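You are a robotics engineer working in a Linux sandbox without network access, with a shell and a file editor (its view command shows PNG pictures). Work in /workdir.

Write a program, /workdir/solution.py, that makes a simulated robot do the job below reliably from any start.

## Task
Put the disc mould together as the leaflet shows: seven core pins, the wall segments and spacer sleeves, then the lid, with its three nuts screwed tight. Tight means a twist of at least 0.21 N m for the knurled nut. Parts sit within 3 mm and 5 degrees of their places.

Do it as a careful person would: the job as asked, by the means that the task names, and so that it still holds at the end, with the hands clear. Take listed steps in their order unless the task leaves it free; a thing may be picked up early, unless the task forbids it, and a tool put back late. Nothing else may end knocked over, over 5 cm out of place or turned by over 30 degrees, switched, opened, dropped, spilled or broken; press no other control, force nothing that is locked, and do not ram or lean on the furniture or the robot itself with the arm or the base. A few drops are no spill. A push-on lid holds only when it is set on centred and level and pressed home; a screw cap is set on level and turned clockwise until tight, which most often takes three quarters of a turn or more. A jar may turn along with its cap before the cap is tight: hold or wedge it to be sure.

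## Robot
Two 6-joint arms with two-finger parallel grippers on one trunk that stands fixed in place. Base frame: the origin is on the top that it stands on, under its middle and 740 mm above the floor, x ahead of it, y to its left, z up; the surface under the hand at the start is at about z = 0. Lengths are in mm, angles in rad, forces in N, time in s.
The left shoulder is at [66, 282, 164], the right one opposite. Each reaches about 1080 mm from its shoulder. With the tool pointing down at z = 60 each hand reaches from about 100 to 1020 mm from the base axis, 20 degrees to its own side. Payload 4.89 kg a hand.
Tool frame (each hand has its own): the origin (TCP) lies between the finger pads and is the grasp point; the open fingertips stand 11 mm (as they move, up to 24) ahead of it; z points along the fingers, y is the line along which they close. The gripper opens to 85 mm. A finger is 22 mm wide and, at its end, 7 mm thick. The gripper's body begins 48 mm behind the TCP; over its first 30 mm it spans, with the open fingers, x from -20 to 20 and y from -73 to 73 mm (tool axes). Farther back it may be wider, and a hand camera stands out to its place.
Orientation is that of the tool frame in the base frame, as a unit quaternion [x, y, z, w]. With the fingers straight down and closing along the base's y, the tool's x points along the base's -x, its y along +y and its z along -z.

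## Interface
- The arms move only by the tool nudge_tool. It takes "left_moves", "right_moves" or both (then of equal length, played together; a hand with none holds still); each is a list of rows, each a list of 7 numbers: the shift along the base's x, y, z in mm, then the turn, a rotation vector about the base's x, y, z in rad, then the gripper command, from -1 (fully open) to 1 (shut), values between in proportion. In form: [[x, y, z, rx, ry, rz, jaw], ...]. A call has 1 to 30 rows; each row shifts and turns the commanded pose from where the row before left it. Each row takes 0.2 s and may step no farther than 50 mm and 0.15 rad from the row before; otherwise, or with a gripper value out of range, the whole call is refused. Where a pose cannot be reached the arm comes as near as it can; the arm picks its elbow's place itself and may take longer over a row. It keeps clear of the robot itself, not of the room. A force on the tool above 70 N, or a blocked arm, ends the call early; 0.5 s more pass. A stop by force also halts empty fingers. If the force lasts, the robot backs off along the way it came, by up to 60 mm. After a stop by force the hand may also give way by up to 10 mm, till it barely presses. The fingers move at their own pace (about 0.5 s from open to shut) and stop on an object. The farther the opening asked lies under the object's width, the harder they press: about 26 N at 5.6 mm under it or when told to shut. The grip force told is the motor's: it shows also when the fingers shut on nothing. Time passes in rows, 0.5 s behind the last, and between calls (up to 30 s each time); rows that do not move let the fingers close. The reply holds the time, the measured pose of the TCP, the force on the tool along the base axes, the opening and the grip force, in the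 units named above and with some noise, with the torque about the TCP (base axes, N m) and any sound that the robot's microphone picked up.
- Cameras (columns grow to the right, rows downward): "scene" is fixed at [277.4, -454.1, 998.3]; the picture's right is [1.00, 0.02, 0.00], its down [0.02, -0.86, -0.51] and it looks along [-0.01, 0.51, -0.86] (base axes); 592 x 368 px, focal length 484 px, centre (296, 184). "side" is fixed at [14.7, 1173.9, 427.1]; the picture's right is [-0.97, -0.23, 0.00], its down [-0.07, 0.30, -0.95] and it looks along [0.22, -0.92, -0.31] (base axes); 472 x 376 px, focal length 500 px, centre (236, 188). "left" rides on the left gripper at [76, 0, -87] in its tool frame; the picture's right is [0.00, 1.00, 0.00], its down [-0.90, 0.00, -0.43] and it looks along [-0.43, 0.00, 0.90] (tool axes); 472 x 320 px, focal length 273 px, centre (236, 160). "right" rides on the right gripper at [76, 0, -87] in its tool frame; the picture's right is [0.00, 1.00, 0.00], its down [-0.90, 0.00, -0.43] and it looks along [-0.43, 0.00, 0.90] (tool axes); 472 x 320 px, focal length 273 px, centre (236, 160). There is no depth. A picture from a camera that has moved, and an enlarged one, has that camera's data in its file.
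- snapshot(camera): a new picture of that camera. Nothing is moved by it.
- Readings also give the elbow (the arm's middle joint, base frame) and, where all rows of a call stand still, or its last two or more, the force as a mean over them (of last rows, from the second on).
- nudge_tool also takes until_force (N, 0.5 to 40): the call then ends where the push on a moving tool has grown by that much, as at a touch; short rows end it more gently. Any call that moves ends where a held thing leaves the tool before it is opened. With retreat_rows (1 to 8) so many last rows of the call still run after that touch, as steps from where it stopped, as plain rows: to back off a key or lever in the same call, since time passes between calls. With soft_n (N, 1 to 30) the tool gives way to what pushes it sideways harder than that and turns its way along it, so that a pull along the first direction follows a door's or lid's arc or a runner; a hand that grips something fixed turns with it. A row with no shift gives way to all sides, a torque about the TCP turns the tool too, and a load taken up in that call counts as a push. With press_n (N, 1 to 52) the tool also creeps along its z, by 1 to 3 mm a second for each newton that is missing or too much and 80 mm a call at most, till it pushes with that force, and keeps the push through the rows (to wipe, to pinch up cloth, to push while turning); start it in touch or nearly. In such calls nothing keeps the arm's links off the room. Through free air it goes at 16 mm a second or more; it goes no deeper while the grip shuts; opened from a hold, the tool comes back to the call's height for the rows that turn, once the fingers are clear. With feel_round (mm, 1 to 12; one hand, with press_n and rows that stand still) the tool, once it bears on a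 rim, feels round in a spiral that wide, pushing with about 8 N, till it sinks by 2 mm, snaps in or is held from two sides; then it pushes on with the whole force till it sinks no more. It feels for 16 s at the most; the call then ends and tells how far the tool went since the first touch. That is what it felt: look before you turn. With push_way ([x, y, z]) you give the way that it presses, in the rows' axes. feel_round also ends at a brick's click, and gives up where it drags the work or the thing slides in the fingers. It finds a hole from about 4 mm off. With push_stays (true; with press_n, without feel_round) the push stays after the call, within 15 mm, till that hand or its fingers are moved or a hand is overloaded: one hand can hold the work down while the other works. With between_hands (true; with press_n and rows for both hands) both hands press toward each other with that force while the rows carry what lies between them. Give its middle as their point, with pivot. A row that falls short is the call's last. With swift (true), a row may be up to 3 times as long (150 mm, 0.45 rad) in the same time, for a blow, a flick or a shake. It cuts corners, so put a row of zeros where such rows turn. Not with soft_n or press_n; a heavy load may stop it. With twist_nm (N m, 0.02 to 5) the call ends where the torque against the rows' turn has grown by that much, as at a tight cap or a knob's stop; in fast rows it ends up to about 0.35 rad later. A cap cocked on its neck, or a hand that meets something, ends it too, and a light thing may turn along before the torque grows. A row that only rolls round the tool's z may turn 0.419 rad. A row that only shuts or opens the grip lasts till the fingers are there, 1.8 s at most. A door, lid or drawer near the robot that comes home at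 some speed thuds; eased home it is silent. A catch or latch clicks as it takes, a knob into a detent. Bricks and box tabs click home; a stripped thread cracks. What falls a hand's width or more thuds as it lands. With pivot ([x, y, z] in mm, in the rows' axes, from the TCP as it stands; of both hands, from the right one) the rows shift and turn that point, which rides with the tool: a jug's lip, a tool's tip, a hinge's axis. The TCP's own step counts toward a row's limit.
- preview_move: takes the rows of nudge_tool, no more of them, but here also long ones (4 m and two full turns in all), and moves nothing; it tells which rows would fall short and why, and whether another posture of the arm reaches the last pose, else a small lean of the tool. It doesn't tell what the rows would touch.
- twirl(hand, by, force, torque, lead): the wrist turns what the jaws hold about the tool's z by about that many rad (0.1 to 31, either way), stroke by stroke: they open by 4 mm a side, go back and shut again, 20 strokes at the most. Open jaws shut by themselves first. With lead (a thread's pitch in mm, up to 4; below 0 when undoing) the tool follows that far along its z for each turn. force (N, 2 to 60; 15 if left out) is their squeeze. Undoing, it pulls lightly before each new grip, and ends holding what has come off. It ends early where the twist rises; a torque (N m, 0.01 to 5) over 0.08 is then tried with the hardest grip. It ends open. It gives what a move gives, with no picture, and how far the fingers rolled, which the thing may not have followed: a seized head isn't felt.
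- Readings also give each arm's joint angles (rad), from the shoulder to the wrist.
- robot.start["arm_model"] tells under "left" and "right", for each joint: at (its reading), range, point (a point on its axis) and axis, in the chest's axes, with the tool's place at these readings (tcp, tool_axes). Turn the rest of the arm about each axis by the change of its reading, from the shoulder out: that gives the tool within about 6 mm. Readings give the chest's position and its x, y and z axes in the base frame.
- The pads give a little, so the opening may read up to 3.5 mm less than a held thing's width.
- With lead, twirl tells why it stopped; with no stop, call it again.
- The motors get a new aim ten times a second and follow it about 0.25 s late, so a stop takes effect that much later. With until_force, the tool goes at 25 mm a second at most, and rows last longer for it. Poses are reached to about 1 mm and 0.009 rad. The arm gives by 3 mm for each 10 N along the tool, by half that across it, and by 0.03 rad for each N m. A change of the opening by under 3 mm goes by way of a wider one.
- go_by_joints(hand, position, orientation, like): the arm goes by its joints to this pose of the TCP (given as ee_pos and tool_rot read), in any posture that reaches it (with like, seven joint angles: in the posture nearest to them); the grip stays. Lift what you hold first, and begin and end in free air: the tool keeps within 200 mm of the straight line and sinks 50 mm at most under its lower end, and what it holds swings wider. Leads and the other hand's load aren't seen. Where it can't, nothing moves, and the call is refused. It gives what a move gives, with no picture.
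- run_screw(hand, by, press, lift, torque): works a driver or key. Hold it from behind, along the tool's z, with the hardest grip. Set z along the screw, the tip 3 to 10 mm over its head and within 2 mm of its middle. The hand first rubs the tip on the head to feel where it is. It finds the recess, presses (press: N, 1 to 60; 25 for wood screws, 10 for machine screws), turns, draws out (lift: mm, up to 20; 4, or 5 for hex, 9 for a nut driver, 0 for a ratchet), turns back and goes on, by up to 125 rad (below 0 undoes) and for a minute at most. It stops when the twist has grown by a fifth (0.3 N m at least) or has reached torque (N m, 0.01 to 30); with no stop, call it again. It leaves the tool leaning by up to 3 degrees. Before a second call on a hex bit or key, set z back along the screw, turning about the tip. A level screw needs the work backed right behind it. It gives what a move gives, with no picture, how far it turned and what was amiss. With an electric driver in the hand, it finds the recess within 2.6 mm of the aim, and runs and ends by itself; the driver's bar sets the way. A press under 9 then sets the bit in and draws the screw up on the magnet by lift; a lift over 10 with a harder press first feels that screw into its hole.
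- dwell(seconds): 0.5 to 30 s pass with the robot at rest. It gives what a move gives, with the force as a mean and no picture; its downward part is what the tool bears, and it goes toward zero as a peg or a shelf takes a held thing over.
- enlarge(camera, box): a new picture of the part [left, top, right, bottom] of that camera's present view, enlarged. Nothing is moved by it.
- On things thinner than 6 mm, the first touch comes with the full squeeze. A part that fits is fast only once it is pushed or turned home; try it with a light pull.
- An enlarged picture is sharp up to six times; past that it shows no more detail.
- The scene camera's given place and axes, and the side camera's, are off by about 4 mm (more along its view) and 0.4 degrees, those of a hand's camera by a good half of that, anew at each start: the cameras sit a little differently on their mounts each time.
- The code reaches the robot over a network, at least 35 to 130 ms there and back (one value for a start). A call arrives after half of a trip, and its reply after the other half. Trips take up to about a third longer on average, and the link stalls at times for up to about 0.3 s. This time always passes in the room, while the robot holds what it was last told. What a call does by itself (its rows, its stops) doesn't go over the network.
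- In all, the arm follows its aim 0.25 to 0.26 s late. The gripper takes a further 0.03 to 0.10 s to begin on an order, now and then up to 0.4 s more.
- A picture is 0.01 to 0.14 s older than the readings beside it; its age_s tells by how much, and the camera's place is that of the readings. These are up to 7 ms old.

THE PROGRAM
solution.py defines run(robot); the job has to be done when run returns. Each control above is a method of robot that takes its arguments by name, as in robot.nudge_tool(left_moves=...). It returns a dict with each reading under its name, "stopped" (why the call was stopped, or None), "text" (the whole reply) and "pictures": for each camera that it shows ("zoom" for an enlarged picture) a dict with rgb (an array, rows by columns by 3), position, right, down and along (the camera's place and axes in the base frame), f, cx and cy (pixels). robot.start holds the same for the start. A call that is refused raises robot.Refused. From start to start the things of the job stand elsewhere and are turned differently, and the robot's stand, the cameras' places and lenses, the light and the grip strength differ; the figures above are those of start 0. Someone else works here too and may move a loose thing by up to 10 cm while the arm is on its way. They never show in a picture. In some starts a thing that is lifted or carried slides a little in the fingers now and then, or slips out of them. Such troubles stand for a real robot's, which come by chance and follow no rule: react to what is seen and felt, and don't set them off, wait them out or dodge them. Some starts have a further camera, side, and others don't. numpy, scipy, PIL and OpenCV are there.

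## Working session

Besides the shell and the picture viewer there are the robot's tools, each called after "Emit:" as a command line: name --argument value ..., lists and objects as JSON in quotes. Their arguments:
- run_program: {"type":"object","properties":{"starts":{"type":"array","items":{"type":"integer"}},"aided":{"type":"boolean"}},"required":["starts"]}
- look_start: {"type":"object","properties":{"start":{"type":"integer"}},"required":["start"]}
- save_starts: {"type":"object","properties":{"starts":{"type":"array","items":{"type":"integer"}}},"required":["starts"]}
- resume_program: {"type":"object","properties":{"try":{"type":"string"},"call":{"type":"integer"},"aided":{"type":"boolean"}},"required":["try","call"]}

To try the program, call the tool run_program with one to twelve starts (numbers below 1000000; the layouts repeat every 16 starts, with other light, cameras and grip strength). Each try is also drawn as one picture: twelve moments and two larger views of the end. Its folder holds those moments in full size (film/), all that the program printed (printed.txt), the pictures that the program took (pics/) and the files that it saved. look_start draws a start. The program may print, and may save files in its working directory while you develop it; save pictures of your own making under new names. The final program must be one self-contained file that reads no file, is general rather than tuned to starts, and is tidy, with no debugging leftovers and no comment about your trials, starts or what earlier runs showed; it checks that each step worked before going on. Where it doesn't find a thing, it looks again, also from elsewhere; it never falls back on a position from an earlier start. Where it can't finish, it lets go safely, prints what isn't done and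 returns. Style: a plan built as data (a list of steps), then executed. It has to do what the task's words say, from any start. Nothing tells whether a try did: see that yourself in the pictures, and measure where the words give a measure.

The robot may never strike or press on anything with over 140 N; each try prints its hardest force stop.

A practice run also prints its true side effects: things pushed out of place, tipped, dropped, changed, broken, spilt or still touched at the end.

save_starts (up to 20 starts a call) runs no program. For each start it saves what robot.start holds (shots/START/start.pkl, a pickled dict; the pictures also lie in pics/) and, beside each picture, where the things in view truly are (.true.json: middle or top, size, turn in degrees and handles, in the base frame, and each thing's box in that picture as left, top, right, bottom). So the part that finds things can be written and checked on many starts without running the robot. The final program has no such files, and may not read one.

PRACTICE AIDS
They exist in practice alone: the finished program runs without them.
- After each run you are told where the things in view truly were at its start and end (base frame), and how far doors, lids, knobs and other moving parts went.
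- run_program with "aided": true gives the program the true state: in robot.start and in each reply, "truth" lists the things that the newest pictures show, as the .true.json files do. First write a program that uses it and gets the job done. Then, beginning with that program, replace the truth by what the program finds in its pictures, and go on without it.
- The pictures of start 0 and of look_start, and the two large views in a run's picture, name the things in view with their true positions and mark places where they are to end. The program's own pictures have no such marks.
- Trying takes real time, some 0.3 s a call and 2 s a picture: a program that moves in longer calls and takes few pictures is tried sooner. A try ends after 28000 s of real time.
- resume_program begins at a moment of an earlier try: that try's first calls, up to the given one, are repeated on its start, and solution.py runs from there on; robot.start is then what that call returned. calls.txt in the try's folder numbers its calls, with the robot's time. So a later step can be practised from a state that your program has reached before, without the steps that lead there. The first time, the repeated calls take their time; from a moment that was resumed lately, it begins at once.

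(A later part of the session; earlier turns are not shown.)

Emit:
run_program --starts '[0,17,18,19,20,22,24,25,28,29]' --aided true

```text
start 0: the program ran to its end; ended at 600 s after 352 calls; force stops 0; side effects: none; picture: runs/012_start0/film.png
truly, at the start (base frame, mm): core pin middle [255.0, 14.0, 32.0], turned 90.0 degrees; core pin middle [255.0, -24.0, 32.0], turned 90.0 degrees; core pin middle [255.0, -62.0, 32.0], turned 90.0 degrees; core pin middle [255.0, -100.0, 32.0], turned 90.0 degrees; core pin middle [255.0, -138.0, 32.0], turned 90.0 degrees; core pin middle [255.0, -176.0, 32.0], turned 90.0 degrees; core pin middle [255.0, -214.0, 32.0], turned 90.0 degrees; wall segment middle [380.0, -49.0, 18.0], turned 139.0 degrees; spacer sleeve middle [193.0, -12.0, 18.0], turned 31.0 degrees; wall segment middle [108.0, -125.0, 18.0], turned 63.0 degrees; spacer sleeve middle [401.0, -186.0, 18.0], turned -110.0 degrees; wall segment middle [555.0, -137.0, 18.0], turned 136.0 degrees; spacer sleeve middle [519.0, 103.0, 18.0], turned -46.0 degrees; mould lid middle [409.0, 453.0, 19.0], turned 92.0 degrees; knurled nut middle [233.0, 99.0, 8.0], turned 102.0 degrees; knurled nut middle [214.0, 301.0, 8.0], turned -180.0 degrees
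truly, at the end (base frame, mm): core pin middle [380.0, 200.0, 31.0], turned 90.0 degrees; core pin middle [413.0, 219.0, 31.0], turned 90.0 degrees; core pin middle [380.0, 238.0, 31.0], turned 59.0 degrees; core pin middle [347.0, 219.0, 31.0], turned 105.0 degrees; core pin middle [347.0, 181.0, 31.0], turned 105.0 degrees; core pin middle [380.0, 162.0, 31.0], turned 97.0 degrees; core pin middle [413.0, 181.0, 31.0], turned 135.0 degrees; wall segment middle [444.0, 198.0, 32.0], turned -91.0 degrees; spacer sleeve middle [193.0, -12.0, 18.0], turned 31.0 degrees; wall segment middle [348.0, 144.0, 32.0], turned 149.0 degrees; spacer sleeve middle [401.0, -186.0, 18.0], turned -110.0 degrees; wall segment middle [348.0, 256.0, 32.0], turned 30.0 degrees; spacer sleeve middle [493.0, 199.0, 32.0], turned -51.0 degrees; mould lid middle [409.0, 453.0, 19.0], turned 92.0 degrees; knurled nut middle [233.0, 99.0, 8.0], turned 102.0 degrees; knurled nut middle [214.0, 301.0, 8.0], turned -180.0 degrees
fit pin 3: the pin stands -3 mm off its seat
fit sleeve 1: the sleeve stands -3 mm off its seat
fit sleeve 1: the sleeve stands -3 mm off its seat
fit sleeve 1: the sleeve stands -3 mm off its seat
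fit sleeve 1: the sleeve stands -3 mm off its seat
Not done: fit sleeve 1, fit sleeve 2, fit sleeve 3, fit lid 1, put nut 1 on, tighten nut 1, put nut 2 on, tighten nut 2, put nut 3 on, tighten nut 3

start 17: the program ran to its end; ended at 1277 s after 474 calls; force stops 0; side effects: none; picture: runs/012_start17/film.png
truly, at the start (base frame, mm): core pin middle [205.0, -236.0, 32.0], turned 90.0 degrees; core pin middle [205.0, -274.0, 32.0], turned 90.0 degrees; core pin middle [205.0, -312.0, 32.0], turned 90.0 degrees; core pin middle [205.0, -350.0, 32.0], turned 90.0 degrees; core pin middle [205.0, -388.0, 32.0], turned 90.0 degrees; core pin middle [205.0, -426.0, 32.0], turned 90.0 degrees; core pin middle [205.0, -464.0, 32.0], turned 90.0 degrees; wall segment middle [-10.0, -184.0, 18.0], turned -60.0 degrees; spacer sleeve middle [263.0, -220.0, 18.0], turned -7.0 degrees; wall segment middle [371.0, -349.0, 18.0], turned 138.0 degrees; spacer sleeve middle [289.0, -523.0, 18.0], turned -176.0 degrees; wall segment middle [557.0, -386.0, 18.0], turned -42.0 degrees; spacer sleeve middle [265.0, -277.0, 18.0], turned -128.0 degrees; mould lid middle [380.0, 172.0, 19.0], turned 87.0 degrees; knurled nut middle [111.0, -65.0, 8.0], turned -23.0 degrees; knurled nut middle [72.0, 141.0, 8.0], turned 75.0 degrees
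truly, at the end (base frame, mm): core pin middle [330.0, -50.0, 31.0], turned 61.0 degrees; core pin middle [330.0, -12.0, 31.0], turned 120.0 degrees; core pin middle [297.0, -31.0, 31.0], turned 120.0 degrees; core pin middle [297.0, -69.0, 31.0], turned 135.0 degrees; core pin middle [330.0, -88.0, 31.0], turned -180.0 degrees; core pin middle [363.0, -69.0, 31.0], turned 92.0 degrees; wall segment middle [299.0, 6.0, 32.0], turned 29.0 degrees; spacer sleeve middle [443.0, -49.0, 32.0], turned -22.0 degrees; wall segment middle [395.0, -49.0, 32.0], turned -90.0 degrees; spacer sleeve middle [273.0, -148.0, 32.0], turned -53.0 degrees; wall segment middle [299.0, -106.0, 32.0], turned 151.0 degrees; spacer sleeve middle [274.0, 49.0, 32.0], turned 7.0 degrees; mould lid middle [320.0, -34.0, 69.0], turned 30.0 degrees; knurled nut middle [443.0, -50.0, 64.0], turned -138.0 degrees; knurled nut middle [274.0, -148.0, 64.0], turned 3.0 degrees; knurled nut middle [273.0, 48.0, 64.0], turned 3.0 degrees
fit pin 7: the pin stands 3 mm off its seat
fit sleeve 1: the sleeve stands -3 mm off its seat
fit sleeve 1: the sleeve stands -3 mm off its seat
put nut 2 on: a nut slipped out of the right hand
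The mould is together and its nuts are tight.

start 18: the program ran to its end; ended at 1101 s after 629 calls; force stops 0; side effects: none; picture: runs/012_start18/film.png
truly, at the start (base frame, mm): core pin middle [255.0, -86.0, 32.0], turned 90.0 degrees; core pin middle [255.0, -162.0, 32.0], turned 90.0 degrees; core pin middle [255.0, -200.0, 32.0], turned 90.0 degrees; core pin middle [255.0, -238.0, 32.0], turned 90.0 degrees; core pin middle [255.0, -276.0, 32.0], turned 90.0 degrees; core pin middle [255.0, -314.0, 32.0], turned 90.0 degrees; wall segment middle [121.0, -109.0, 18.0], turned 56.0 degrees; spacer sleeve middle [237.0, -403.0, 18.0], turned 46.0 degrees; wall segment middle [382.0, -390.0, 18.0], turned -11.0 degrees; spacer sleeve middle [644.0, -287.0, 18.0], turned 143.0 degrees; wall segment middle [366.0, -205.0, 18.0], turned -60.0 degrees; spacer sleeve middle [310.0, -55.0, 18.0], turned 33.0 degrees; mould lid middle [460.0, 481.0, 19.0], turned 51.0 degrees; knurled nut middle [195.0, 39.0, 8.0], turned -68.0 degrees; knurled nut middle [385.0, 291.0, 8.0], turned -72.0 degrees; knurled nut middle [219.0, 244.0, 8.0], turned 131.0 degrees
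truly, at the end (base frame, mm): core pin middle [380.0, 100.0, 31.0], turned 91.0 degrees; core pin middle [413.0, 119.0, 31.0], turned 90.0 degrees; core pin middle [380.0, 138.0, 31.0], turned 105.0 degrees; core pin middle [347.0, 119.0, 31.0], turned 105.0 degrees; core pin middle [347.0, 81.0, 31.0], turned 91.0 degrees; core pin middle [380.0, 62.0, 31.0], turned 105.0 degrees; core pin middle [413.0, 81.0, 31.0], turned -150.0 degrees; wall segment middle [348.0, 156.0, 32.0], turned 31.0 degrees; spacer sleeve middle [324.0, 2.0, 32.0], turned 7.0 degrees; wall segment middle [349.0, 44.0, 32.0], turned 151.0 degrees; spacer sleeve middle [323.0, 198.0, 32.0], turned -82.0 degrees; wall segment middle [444.0, 100.0, 32.0], turned -90.0 degrees; spacer sleeve middle [494.0, 100.0, 32.0], turned -8.0 degrees; mould lid middle [460.0, 481.0, 19.0], turned 51.0 degrees; knurled nut middle [195.0, 39.0, 8.0], turned -68.0 degrees; knurled nut middle [385.0, 291.0, 8.0], turned -72.0 degrees
fit sleeve 3: the sleeve stands -5 mm off its seat
fit sleeve 3: the sleeve is not on its seat
fit sleeve 3: did not find a loose sleeve
fit sleeve 3: did not find a loose sleeve
Not done: fit sleeve 3, fit lid 1, put nut 1 on, tighten nut 1, put nut 2 on, tighten nut 2, put nut 3 on, tighten nut 3

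start 19: the program ran to its end; ended at 610 s after 328 calls; force stops 0; side effects: none; picture: runs/012_start19/film.png
truly, at the start (base frame, mm): core pin middle [205.0, -186.0, 32.0], turned 90.0 degrees; core pin middle [205.0, -224.0, 32.0], turned 90.0 degrees; core pin middle [205.0, -262.0, 32.0], turned 90.0 degrees; core pin middle [205.0, -300.0, 32.0], turned 90.0 degrees; core pin middle [205.0, -338.0, 32.0], turned 90.0 degrees; core pin middle [205.0, -376.0, 32.0], turned 90.0 degrees; wall segment middle [24.0, -205.0, 18.0], turned -92.0 degrees; spacer sleeve middle [283.0, -152.0, 18.0], turned -87.0 degrees; wall segment middle [526.0, -498.0, 18.0], turned -48.0 degrees; spacer sleeve middle [285.0, -283.0, 18.0], turned -48.0 degrees; wall segment middle [410.0, -304.0, 18.0], turned 17.0 degrees; spacer sleeve middle [169.0, -318.0, 18.0], turned 103.0 degrees; mould lid middle [265.0, 384.0, 19.0], turned 90.0 degrees; knurled nut middle [156.0, 131.0, 8.0], turned -8.0 degrees; knurled nut middle [302.0, 178.0, 8.0], turned 39.0 degrees; knurled nut middle [83.0, 115.0, 8.0], turned 174.0 degrees
truly, at the end (base frame, mm): core pin middle [330.0, 0.0, 31.0], turned 90.0 degrees; core pin middle [363.0, 19.0, 31.0], turned 90.0 degrees; core pin middle [330.0, 38.0, 31.0], turned -165.0 degrees; core pin middle [297.0, -19.0, 31.0], turned 107.0 degrees; core pin middle [330.0, -38.0, 31.0], turned 150.0 degrees; wall segment middle [298.0, 55.0, 32.0], turned 30.0 degrees; spacer sleeve middle [275.0, -148.0, 9.0], turned -124.0 degrees; wall segment middle [298.0, -55.0, 32.0], turned 150.0 degrees; spacer sleeve middle [285.0, -283.0, 18.0], turned -48.0 degrees; wall segment middle [394.0, 1.0, 32.0], turned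 -90.0 degrees; spacer sleeve middle [169.0, -318.0, 18.0], turned 103.0 degrees; mould lid middle [265.0, 384.0, 19.0], turned 90.0 degrees; knurled nut middle [156.0, 131.0, 8.0], turned -8.0 degrees; knurled nut middle [302.0, 178.0, 8.0], turned 39.0 degrees; knurled nut middle [83.0, 115.0, 8.0], turned 174.0 degrees
fit sleeve 1: a sleeve slipped out of the right hand
fit sleeve 1: a sleeve is not where it was seen
fit sleeve 1: a sleeve is not where it was seen
fit sleeve 1: a sleeve is not where it was seen
Not done: fit sleeve 1, fit sleeve 2, fit sleeve 3, fit lid 1, put nut 1 on, tighten nut 1, put nut 2 on, tighten nut 2, put nut 3 on, tighten nut 3

start 20: the program ran to its end; ended at 1116 s after 596 calls; force stops 0; side effects: none; picture: runs/012_start20/film.png
truly, at the start (base frame, mm): core pin middle [255.0, -86.0, 32.0], turned 90.0 degrees; core pin middle [255.0, -124.0, 32.0], turned 90.0 degrees; core pin middle [255.0, -162.0, 32.0], turned 90.0 degrees; core pin middle [255.0, -200.0, 32.0], turned 90.0 degrees; core pin middle [255.0, -238.0, 32.0], turned 90.0 degrees; core pin middle [255.0, -276.0, 32.0], turned 90.0 degrees; core pin middle [255.0, -314.0, 32.0], turned 90.0 degrees; wall segment middle [396.0, -143.0, 18.0], turned -68.0 degrees; spacer sleeve middle [403.0, -268.0, 18.0], turned -67.0 degrees; wall segment middle [367.0, -376.0, 18.0], turned 34.0 degrees; spacer sleeve middle [229.0, 35.0, 18.0], turned 29.0 degrees; wall segment middle [560.0, -196.0, 18.0], turned -2.0 degrees; spacer sleeve middle [523.0, -25.0, 18.0], turned 127.0 degrees; mould lid middle [449.0, 503.0, 19.0], turned -17.0 degrees; knurled nut middle [240.0, 252.0, 8.0], turned -3.0 degrees; knurled nut middle [342.0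, 300.0, 8.0], turned 175.0 degrees
truly, at the end (base frame, mm): core pin middle [255.0, -86.0, 32.0], turned 90.0 degrees; core pin middle [380.0, 100.0, 31.0], turned 90.0 degrees; core pin middle [413.0, 119.0, 31.0], turned 91.0 degrees; core pin middle [380.0, 138.0, 31.0], turned 106.0 degrees; core pin middle [255.0, -238.0, 32.0], turned 80.0 degrees; core pin middle [347.0, 119.0, 31.0], turned 105.0 degrees; core pin middle [347.0, 81.0, 31.0], turned -165.0 degrees; wall segment middle [396.0, -143.0, 18.0], turned -68.0 degrees; spacer sleeve middle [403.0, -268.0, 18.0], turned -67.0 degrees; wall segment middle [367.0, -376.0, 18.0], turned 34.0 degrees; spacer sleeve middle [229.0, 35.0, 18.0], turned 29.0 degrees; wall segment middle [560.0, -196.0, 18.0], turned -2.0 degrees; spacer sleeve middle [523.0, -25.0, 18.0], turned 127.0 degrees; mould lid middle [449.0, 503.0, 19.0], turned -17.0 degrees; knurled nut middle [240.0, 252.0, 8.0], turned -3.0 degrees; knurled nut middle [342.0, 300.0, 8.0], turned 175.0 degrees
fit pin 1: a pin slipped out of the right hand
fit pin 4: a pin slipped out of the right hand
fit pin 6: did not find a loose pin
fit pin 6: did not find a loose pin
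fit pin 6: did not find a loose pin
fit pin 6: did not find a loose pin
Not done: fit pin 6, fit pin 7, fit segment 1, fit segment 2, fit segment 3, fit sleeve 1, fit sleeve 2, fit sleeve 3, fit lid 1, put nut 1 on, tighten nut 1, put nut 2 on, tighten nut 2, put nut 3 on, tighten nut 3

start 22: the program ran to its end; ended at 588 s after 337 calls; force stops 0; side effects: none; picture: runs/012_start22/film.png
truly, at the start (base frame, mm): core pin middle [255.0, -36.0, 32.0], turned 90.0 degrees; core pin middle [255.0, -74.0, 32.0], turned 90.0 degrees; core pin middle [255.0, -112.0, 32.0], turned 90.0 degrees; core pin middle [255.0, -150.0, 32.0], turned 90.0 degrees; core pin middle [255.0, -188.0, 32.0], turned 90.0 degrees; core pin middle [255.0, -226.0, 32.0], turned 90.0 degrees; core pin middle [255.0, -264.0, 32.0], turned 90.0 degrees; wall segment middle [344.0, -155.0, 18.0], turned 84.0 degrees; wall segment middle [433.0, -147.0, 18.0], turned -97.0 degrees; spacer sleeve middle [337.0, -367.0, 18.0], turned -33.0 degrees; wall segment middle [579.0, -222.0, 18.0], turned 0.0 degrees; spacer sleeve middle [187.0, -71.0, 18.0], turned -43.0 degrees; mould lid middle [458.0, 556.0, 19.0], turned -101.0 degrees; knurled nut middle [255.0, 324.0, 8.0], turned -136.0 degrees; knurled nut middle [488.0, 260.0, 8.0], turned 17.0 degrees; knurled nut middle [218.0, 212.0, 8.0], turned -25.0 degrees
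truly, at the end (base frame, mm): core pin middle [380.0, 150.0, 31.0], turned 91.0 degrees; core pin middle [413.0, 169.0, 31.0], turned 91.0 degrees; core pin middle [380.0, 188.0, 31.0], turned 106.0 degrees; core pin middle [347.0, 169.0, 31.0], turned 106.0 degrees; core pin middle [347.0, 131.0, 31.0], turned 91.0 degrees; core pin middle [380.0, 112.0, 31.0], turned 106.0 degrees; wall segment middle [348.0, 206.0, 32.0], turned 31.0 degrees; wall segment middle [444.0, 150.0, 32.0], turned -89.0 degrees; spacer sleeve middle [337.0, -367.0, 18.0], turned -33.0 degrees; wall segment middle [348.0, 94.0, 32.0], turned 151.0 degrees; spacer sleeve middle [493.0, 151.0, 32.0], turned -39.0 degrees; mould lid middle [458.0, 556.0, 19.0], turned -101.0 degrees; knurled nut middle [255.0, 324.0, 8.0], turned -136.0 degrees; knurled nut middle [488.0, 260.0, 8.0], turned 17.0 degrees; knurled nut middle [218.0, 212.0, 8.0], turned -25.0 degrees
fit segment 2: the fingers did not close on the segment
fit segment 2: a segment is not where it was seen
fit sleeve 1: the sleeve stands -4 mm off its seat
fit sleeve 1: the sleeve stands -4 mm off its seat
fit sleeve 1: the sleeve stands -3 mm off its seat
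fit sleeve 1: the sleeve stands -3 mm off its seat
Not done: fit sleeve 1, fit sleeve 2, fit sleeve 3, fit lid 1, put nut 1 on, tighten nut 1, put nut 2 on, tighten nut 2, put nut 3 on, tighten nut 3

start 24: the program ran to its end; ended at 1228 s after 430 calls; force stops 0; side effects: none; picture: runs/012_start24/film.png
truly, at the start (base frame, mm): core pin middle [255.0, -286.0, 32.0], turned 90.0 degrees; core pin middle [255.0, -324.0, 32.0], turned 90.0 degrees; core pin middle [255.0, -362.0, 32.0], turned 90.0 degrees; core pin middle [255.0, -400.0, 32.0], turned 90.0 degrees; core pin middle [255.0, -438.0, 32.0], turned 90.0 degrees; core pin middle [255.0, -476.0, 32.0], turned 90.0 degrees; core pin middle [255.0, -514.0, 32.0], turned 90.0 degrees; wall segment middle [411.0, -385.0, 18.0], turned -82.0 degrees; spacer sleeve middle [519.0, -260.0, 18.0], turned 107.0 degrees; wall segment middle [89.0, -158.0, 18.0], turned 100.0 degrees; spacer sleeve middle [311.0, -502.0, 18.0], turned 22.0 degrees; wall segment middle [383.0, -644.0, 18.0], turned -43.0 degrees; spacer sleeve middle [454.0, -256.0, 18.0], turned -114.0 degrees; mould lid middle [390.0, 154.0, 19.0], turned 103.0 degrees; knurled nut middle [138.0, -12.0, 8.0], turned 16.0 degrees; knurled nut middle [89.0, 201.0, 8.0], turned -124.0 degrees
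truly, at the end (base frame, mm): core pin middle [413.0, -81.0, 31.0], turned 75.0 degrees; core pin middle [380.0, -62.0, 31.0], turned 106.0 degrees; core pin middle [347.0, -81.0, 31.0], turned 90.0 degrees; core pin middle [347.0, -119.0, 31.0], turned -59.0 degrees; core pin middle [380.0, -138.0, 31.0], turned 136.0 degrees; core pin middle [413.0, -119.0, 31.0], turned -150.0 degrees; wall segment middle [445.0, -100.0, 32.0], turned -91.0 degrees; spacer sleeve middle [324.0, -2.0, 32.0], turned -127.0 degrees; wall segment middle [348.0, -44.0, 32.0], turned 30.0 degrees; spacer sleeve middle [324.0, -198.0, 32.0], turned 113.0 degrees; wall segment middle [348.0, -156.0, 32.0], turned 150.0 degrees; spacer sleeve middle [492.0, -100.0, 32.0], turned -113.0 degrees; mould lid middle [371.0, -83.0, 69.0], turned 30.0 degrees; knurled nut middle [493.0, -100.0, 64.0], turned -51.0 degrees; knurled nut middle [324.0, -198.0, 64.0], turned 150.0 degrees; knurled nut middle [324.0, -2.0, 64.0], turned 14.0 degrees
tighten nut 2: the nut is not tight on the lid
The mould is together and its nuts are tight.

start 25: the program ran to its end; ended at 738 s after 443 calls; force stops 0; side effects: none; picture: runs/012_start25/film.png
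truly, at the start (base frame, mm): core pin middle [255.0, -386.0, 32.0], turned 90.0 degrees; core pin middle [255.0, -424.0, 32.0], turned 90.0 degrees; core pin middle [255.0, -462.0, 32.0], turned 90.0 degrees; core pin middle [255.0, -500.0, 32.0], turned 90.0 degrees; core pin middle [255.0, -538.0, 32.0], turned 90.0 degrees; core pin middle [255.0, -576.0, 32.0], turned 90.0 degrees; core pin middle [255.0, -614.0, 32.0], turned 90.0 degrees; wall segment middle [214.0, -147.0, 18.0], turned -105.0 degrees; spacer sleeve middle [47.0, -587.0, 18.0], turned 34.0 degrees; wall segment middle [392.0, -456.0, 18.0], turned 87.0 degrees; spacer sleeve middle [468.0, -646.0, 18.0], turned -126.0 degrees; wall segment middle [637.0, -490.0, 18.0], turned 11.0 degrees; spacer sleeve middle [469.0, -536.0, 18.0], turned -139.0 degrees; mould lid middle [409.0, 118.0, 19.0], turned -105.0 degrees; knurled nut middle [184.0, -393.0, 8.0], turned -117.0 degrees; knurled nut middle [214.0, 154.0, 8.0], turned -25.0 degrees
truly, at the end (base frame, mm): core pin middle [380.0, -200.0, 31.0], turned 103.0 degrees; core pin middle [413.0, -181.0, 31.0], turned 105.0 degrees; core pin middle [380.0, -162.0, 31.0], turned -61.0 degrees; core pin middle [347.0, -181.0, 31.0], turned -120.0 degrees; core pin middle [347.0, -219.0, 31.0], turned -151.0 degrees; core pin middle [380.0, -238.0, 31.0], turned -136.0 degrees; core pin middle [413.0, -219.0, 31.0], turned 167.0 degrees; wall segment middle [445.0, -201.0, 32.0], turned -91.0 degrees; spacer sleeve middle [47.0, -587.0, 18.0], turned 34.0 degrees; wall segment middle [349.0, -144.0, 32.0], turned 29.0 degrees; spacer sleeve middle [468.0, -646.0, 18.0], turned -126.0 degrees; wall segment middle [348.0, -255.0, 32.0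], turned 149.0 degrees; spacer sleeve middle [493.0, -200.0, 32.0], turned -112.0 degrees; mould lid middle [409.0, 118.0, 19.0], turned -105.0 degrees; knurled nut middle [184.0, -393.0, 8.0], turned -117.0 degrees; knurled nut middle [214.0, 154.0, 8.0], turned -25.0 degrees
fit pin 3: the pin stands -3 mm off its seat
fit pin 4: the pin stands -3 mm off its seat
fit segment 1: a segment slipped out of the right hand
fit sleeve 1: the sleeve stands -3 mm off its seat
fit sleeve 1: the sleeve stands -4 mm off its seat
fit sleeve 1: the sleeve stands -4 mm off its seat
fit sleeve 1: the sleeve stands -3 mm off its seat
Not done: fit sleeve 1, fit sleeve 2, fit sleeve 3, fit lid 1, put nut 1 on, tighten nut 1, put nut 2 on, tighten nut 2, put nut 3 on, tighten nut 3

start 28: the program ran to its end; ended at 566 s after 329 calls; force stops 0; side effects: none; picture: runs/012_start28/film.png
truly, at the start (base frame, mm): core pin middle [255.0, -36.0, 32.0], turned 90.0 degrees; core pin middle [255.0, -74.0, 32.0], turned 90.0 degrees; core pin middle [255.0, -112.0, 32.0], turned 90.0 degrees; core pin middle [255.0, -150.0, 32.0], turned 90.0 degrees; core pin middle [255.0, -188.0, 32.0], turned 90.0 degrees; core pin middle [255.0, -226.0, 32.0], turned 90.0 degrees; wall segment middle [290.0, 11.0, 18.0], turned -2.0 degrees; spacer sleeve middle [570.0, -138.0, 18.0], turned 77.0 degrees; wall segment middle [347.0, -131.0, 18.0], turned -90.0 degrees; spacer sleeve middle [456.0, -53.0, 18.0], turned -54.0 degrees; wall segment middle [385.0, -411.0, 18.0], turned 60.0 degrees; spacer sleeve middle [516.0, -258.0, 18.0], turned 26.0 degrees; mould lid middle [450.0, 533.0, 19.0], turned -20.0 degrees; knurled nut middle [236.0, 270.0, 8.0],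 turned -47.0 degrees; knurled nut middle [183.0, 176.0, 8.0], turned 160.0 degrees; knurled nut middle [139.0, 520.0, 8.0], turned -148.0 degrees
truly, at the end (base frame, mm): core pin middle [380.0, 150.0, 31.0], turned 91.0 degrees; core pin middle [413.0, 169.0, 31.0], turned 91.0 degrees; core pin middle [380.0, 188.0, 31.0], turned 106.0 degrees; core pin middle [347.0, 169.0, 31.0], turned 106.0 degrees; core pin middle [347.0, 131.0, 31.0], turned 91.0 degrees; core pin middle [380.0, 112.0, 31.0], turned 106.0 degrees; core pin middle [413.0, 131.0, 31.0], turned 151.0 degrees; wall segment middle [444.0, 150.0, 32.0], turned -90.0 degrees; spacer sleeve middle [570.0, -138.0, 18.0], turned 77.0 degrees; wall segment middle [348.0, 205.0, 32.0], turned 30.0 degrees; spacer sleeve middle [492.0, 150.0, 32.0], turned -85.0 degrees; wall segment middle [348.0, 94.0, 32.0], turned 150.0 degrees; spacer sleeve middle [516.0, -258.0, 18.0], turned 26.0 degrees; mould lid middle [450.0, 533.0, 19.0], turned -20.0 degrees; knurled nut middle [236.0, 270.0, 8.0], turned -47.0 degrees; knurled nut middle [183.0, 176.0, 8.0], turned 160.0 degrees
fit segment 2: a segment slipped out of the right hand
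fit sleeve 1: the sleeve stands -3 mm off its seat
fit sleeve 1: the sleeve stands -3 mm off its seat
fit sleeve 1: the sleeve stands -3 mm off its seat
fit sleeve 1: the sleeve stands -3 mm off its seat
Not done: fit sleeve 1, fit sleeve 2, fit sleeve 3, fit lid 1, put nut 1 on, tighten nut 1, put nut 2 on, tighten nut 2, put nut 3 on, tighten nut 3

start 29: the program ran to its end; ended at 1214 s after 432 calls; force stops 0; side effects: none; picture: runs/012_start29/film.png
truly, at the start (base frame, mm): core pin middle [255.0, -86.0, 32.0], turned 90.0 degrees; core pin middle [255.0, -124.0, 32.0], turned 90.0 degrees; core pin middle [255.0, -162.0, 32.0], turned 90.0 degrees; core pin middle [255.0, -200.0, 32.0], turned 90.0 degrees; core pin middle [255.0, -238.0, 32.0], turned 90.0 degrees; core pin middle [255.0, -276.0, 32.0], turned 90.0 degrees; core pin middle [255.0, -314.0, 32.0], turned 90.0 degrees; wall segment middle [324.0, -134.0, 18.0], turned -87.0 degrees; spacer sleeve middle [192.0, 72.0, 18.0], turned -123.0 degrees; wall segment middle [413.0, -171.0, 18.0], turned -90.0 degrees; spacer sleeve middle [567.0, -307.0, 18.0], turned -93.0 degrees; wall segment middle [493.0, -110.0, 18.0], turned -96.0 degrees; spacer sleeve middle [116.0, -32.0, 18.0], turned -123.0 degrees; mould lid middle [352.0, 435.0, 19.0], turned -106.0 degrees; knurled nut middle [191.0, -23.0, 8.0], turned -35.0 degrees; knurled nut middle [416.0, 260.0, 8.0], turned -108.0 degrees
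truly, at the end (base frame, mm): core pin middle [380.0, 100.0, 31.0], turned 90.0 degrees; core pin middle [413.0, 119.0, 31.0], turned 89.0 degrees; core pin middle [380.0, 138.0, 31.0], turned 105.0 degrees; core pin middle [347.0, 119.0, 31.0], turned 105.0 degrees; core pin middle [347.0, 81.0, 31.0], turned 90.0 degrees; core pin middle [380.0, 62.0, 31.0], turned 105.0 degrees; core pin middle [413.0, 81.0, 31.0], turned -150.0 degrees; wall segment middle [347.0, 45.0, 32.0], turned 149.0 degrees; spacer sleeve middle [493.0, 101.0, 32.0], turned 176.0 degrees; wall segment middle [349.0, 156.0, 32.0], turned 29.0 degrees; spacer sleeve middle [323.0, 2.0, 32.0], turned -34.0 degrees; wall segment middle [444.0, 101.0, 32.0], turned -90.0 degrees; spacer sleeve middle [324.0, 198.0, 32.0], turned 162.0 degrees; mould lid middle [370.0, 83.0, 69.0], turned 150.0 degrees; knurled nut middle [324.0, 2.0, 64.0], turned -50.0 degrees; knurled nut middle [493.0, 100.0, 64.0], turned 155.0 degrees
fit segment 1: the fingers did not close on the segment
fit segment 1: a segment is not where it was seen
The mould is together and its nuts are tight.
```

```bash
cd /workdir; grep -h -c . runs/012_*/log.txt | xargs
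```

```text
189 263 230 147 93 176 238 231 172 237
```

```bash
cd /workdir; wc -l src/*.py dev/*.py; ls runs | tail -30
```

```text
  164 src/00_head.py
  116 src/10_kin.py
  109 src/20_room.py
  142 src/25_view.py
  208 src/30_arm.py
  125 src/40_find.py
  189 src/50_fit.py
  118 src/60_grasp.py
  338 src/70_job.py
   25 dev/a1.py
   23 dev/a2.py
   23 dev/a3.py
    4 dev/a4.py
   29 dev/a5.py
   26 dev/fake.py
   45 dev/fitbase.py
   34 dev/g.py
   20 dev/lib.py
   66 dev/rec.py
   16 dev/rect.py
   50 dev/t_self.py
    1 dev/t_short.py
   14 dev/t_survey.py
   10 dev/v.py
 1895 total
006_start0
007_start0
007_start14
007_start2
007_start9
008_start16
009_start0
010_start0
010_start1
010_start10
010_start11
010_start12
010_start14
010_start15
010_start2
010_start3
010_start5
010_start7
010_start9
011_start10
012_start0
012_start17
012_start18
012_start19
012_start20
012_start22
012_start24
012_start25
012_start28
012_start29
```

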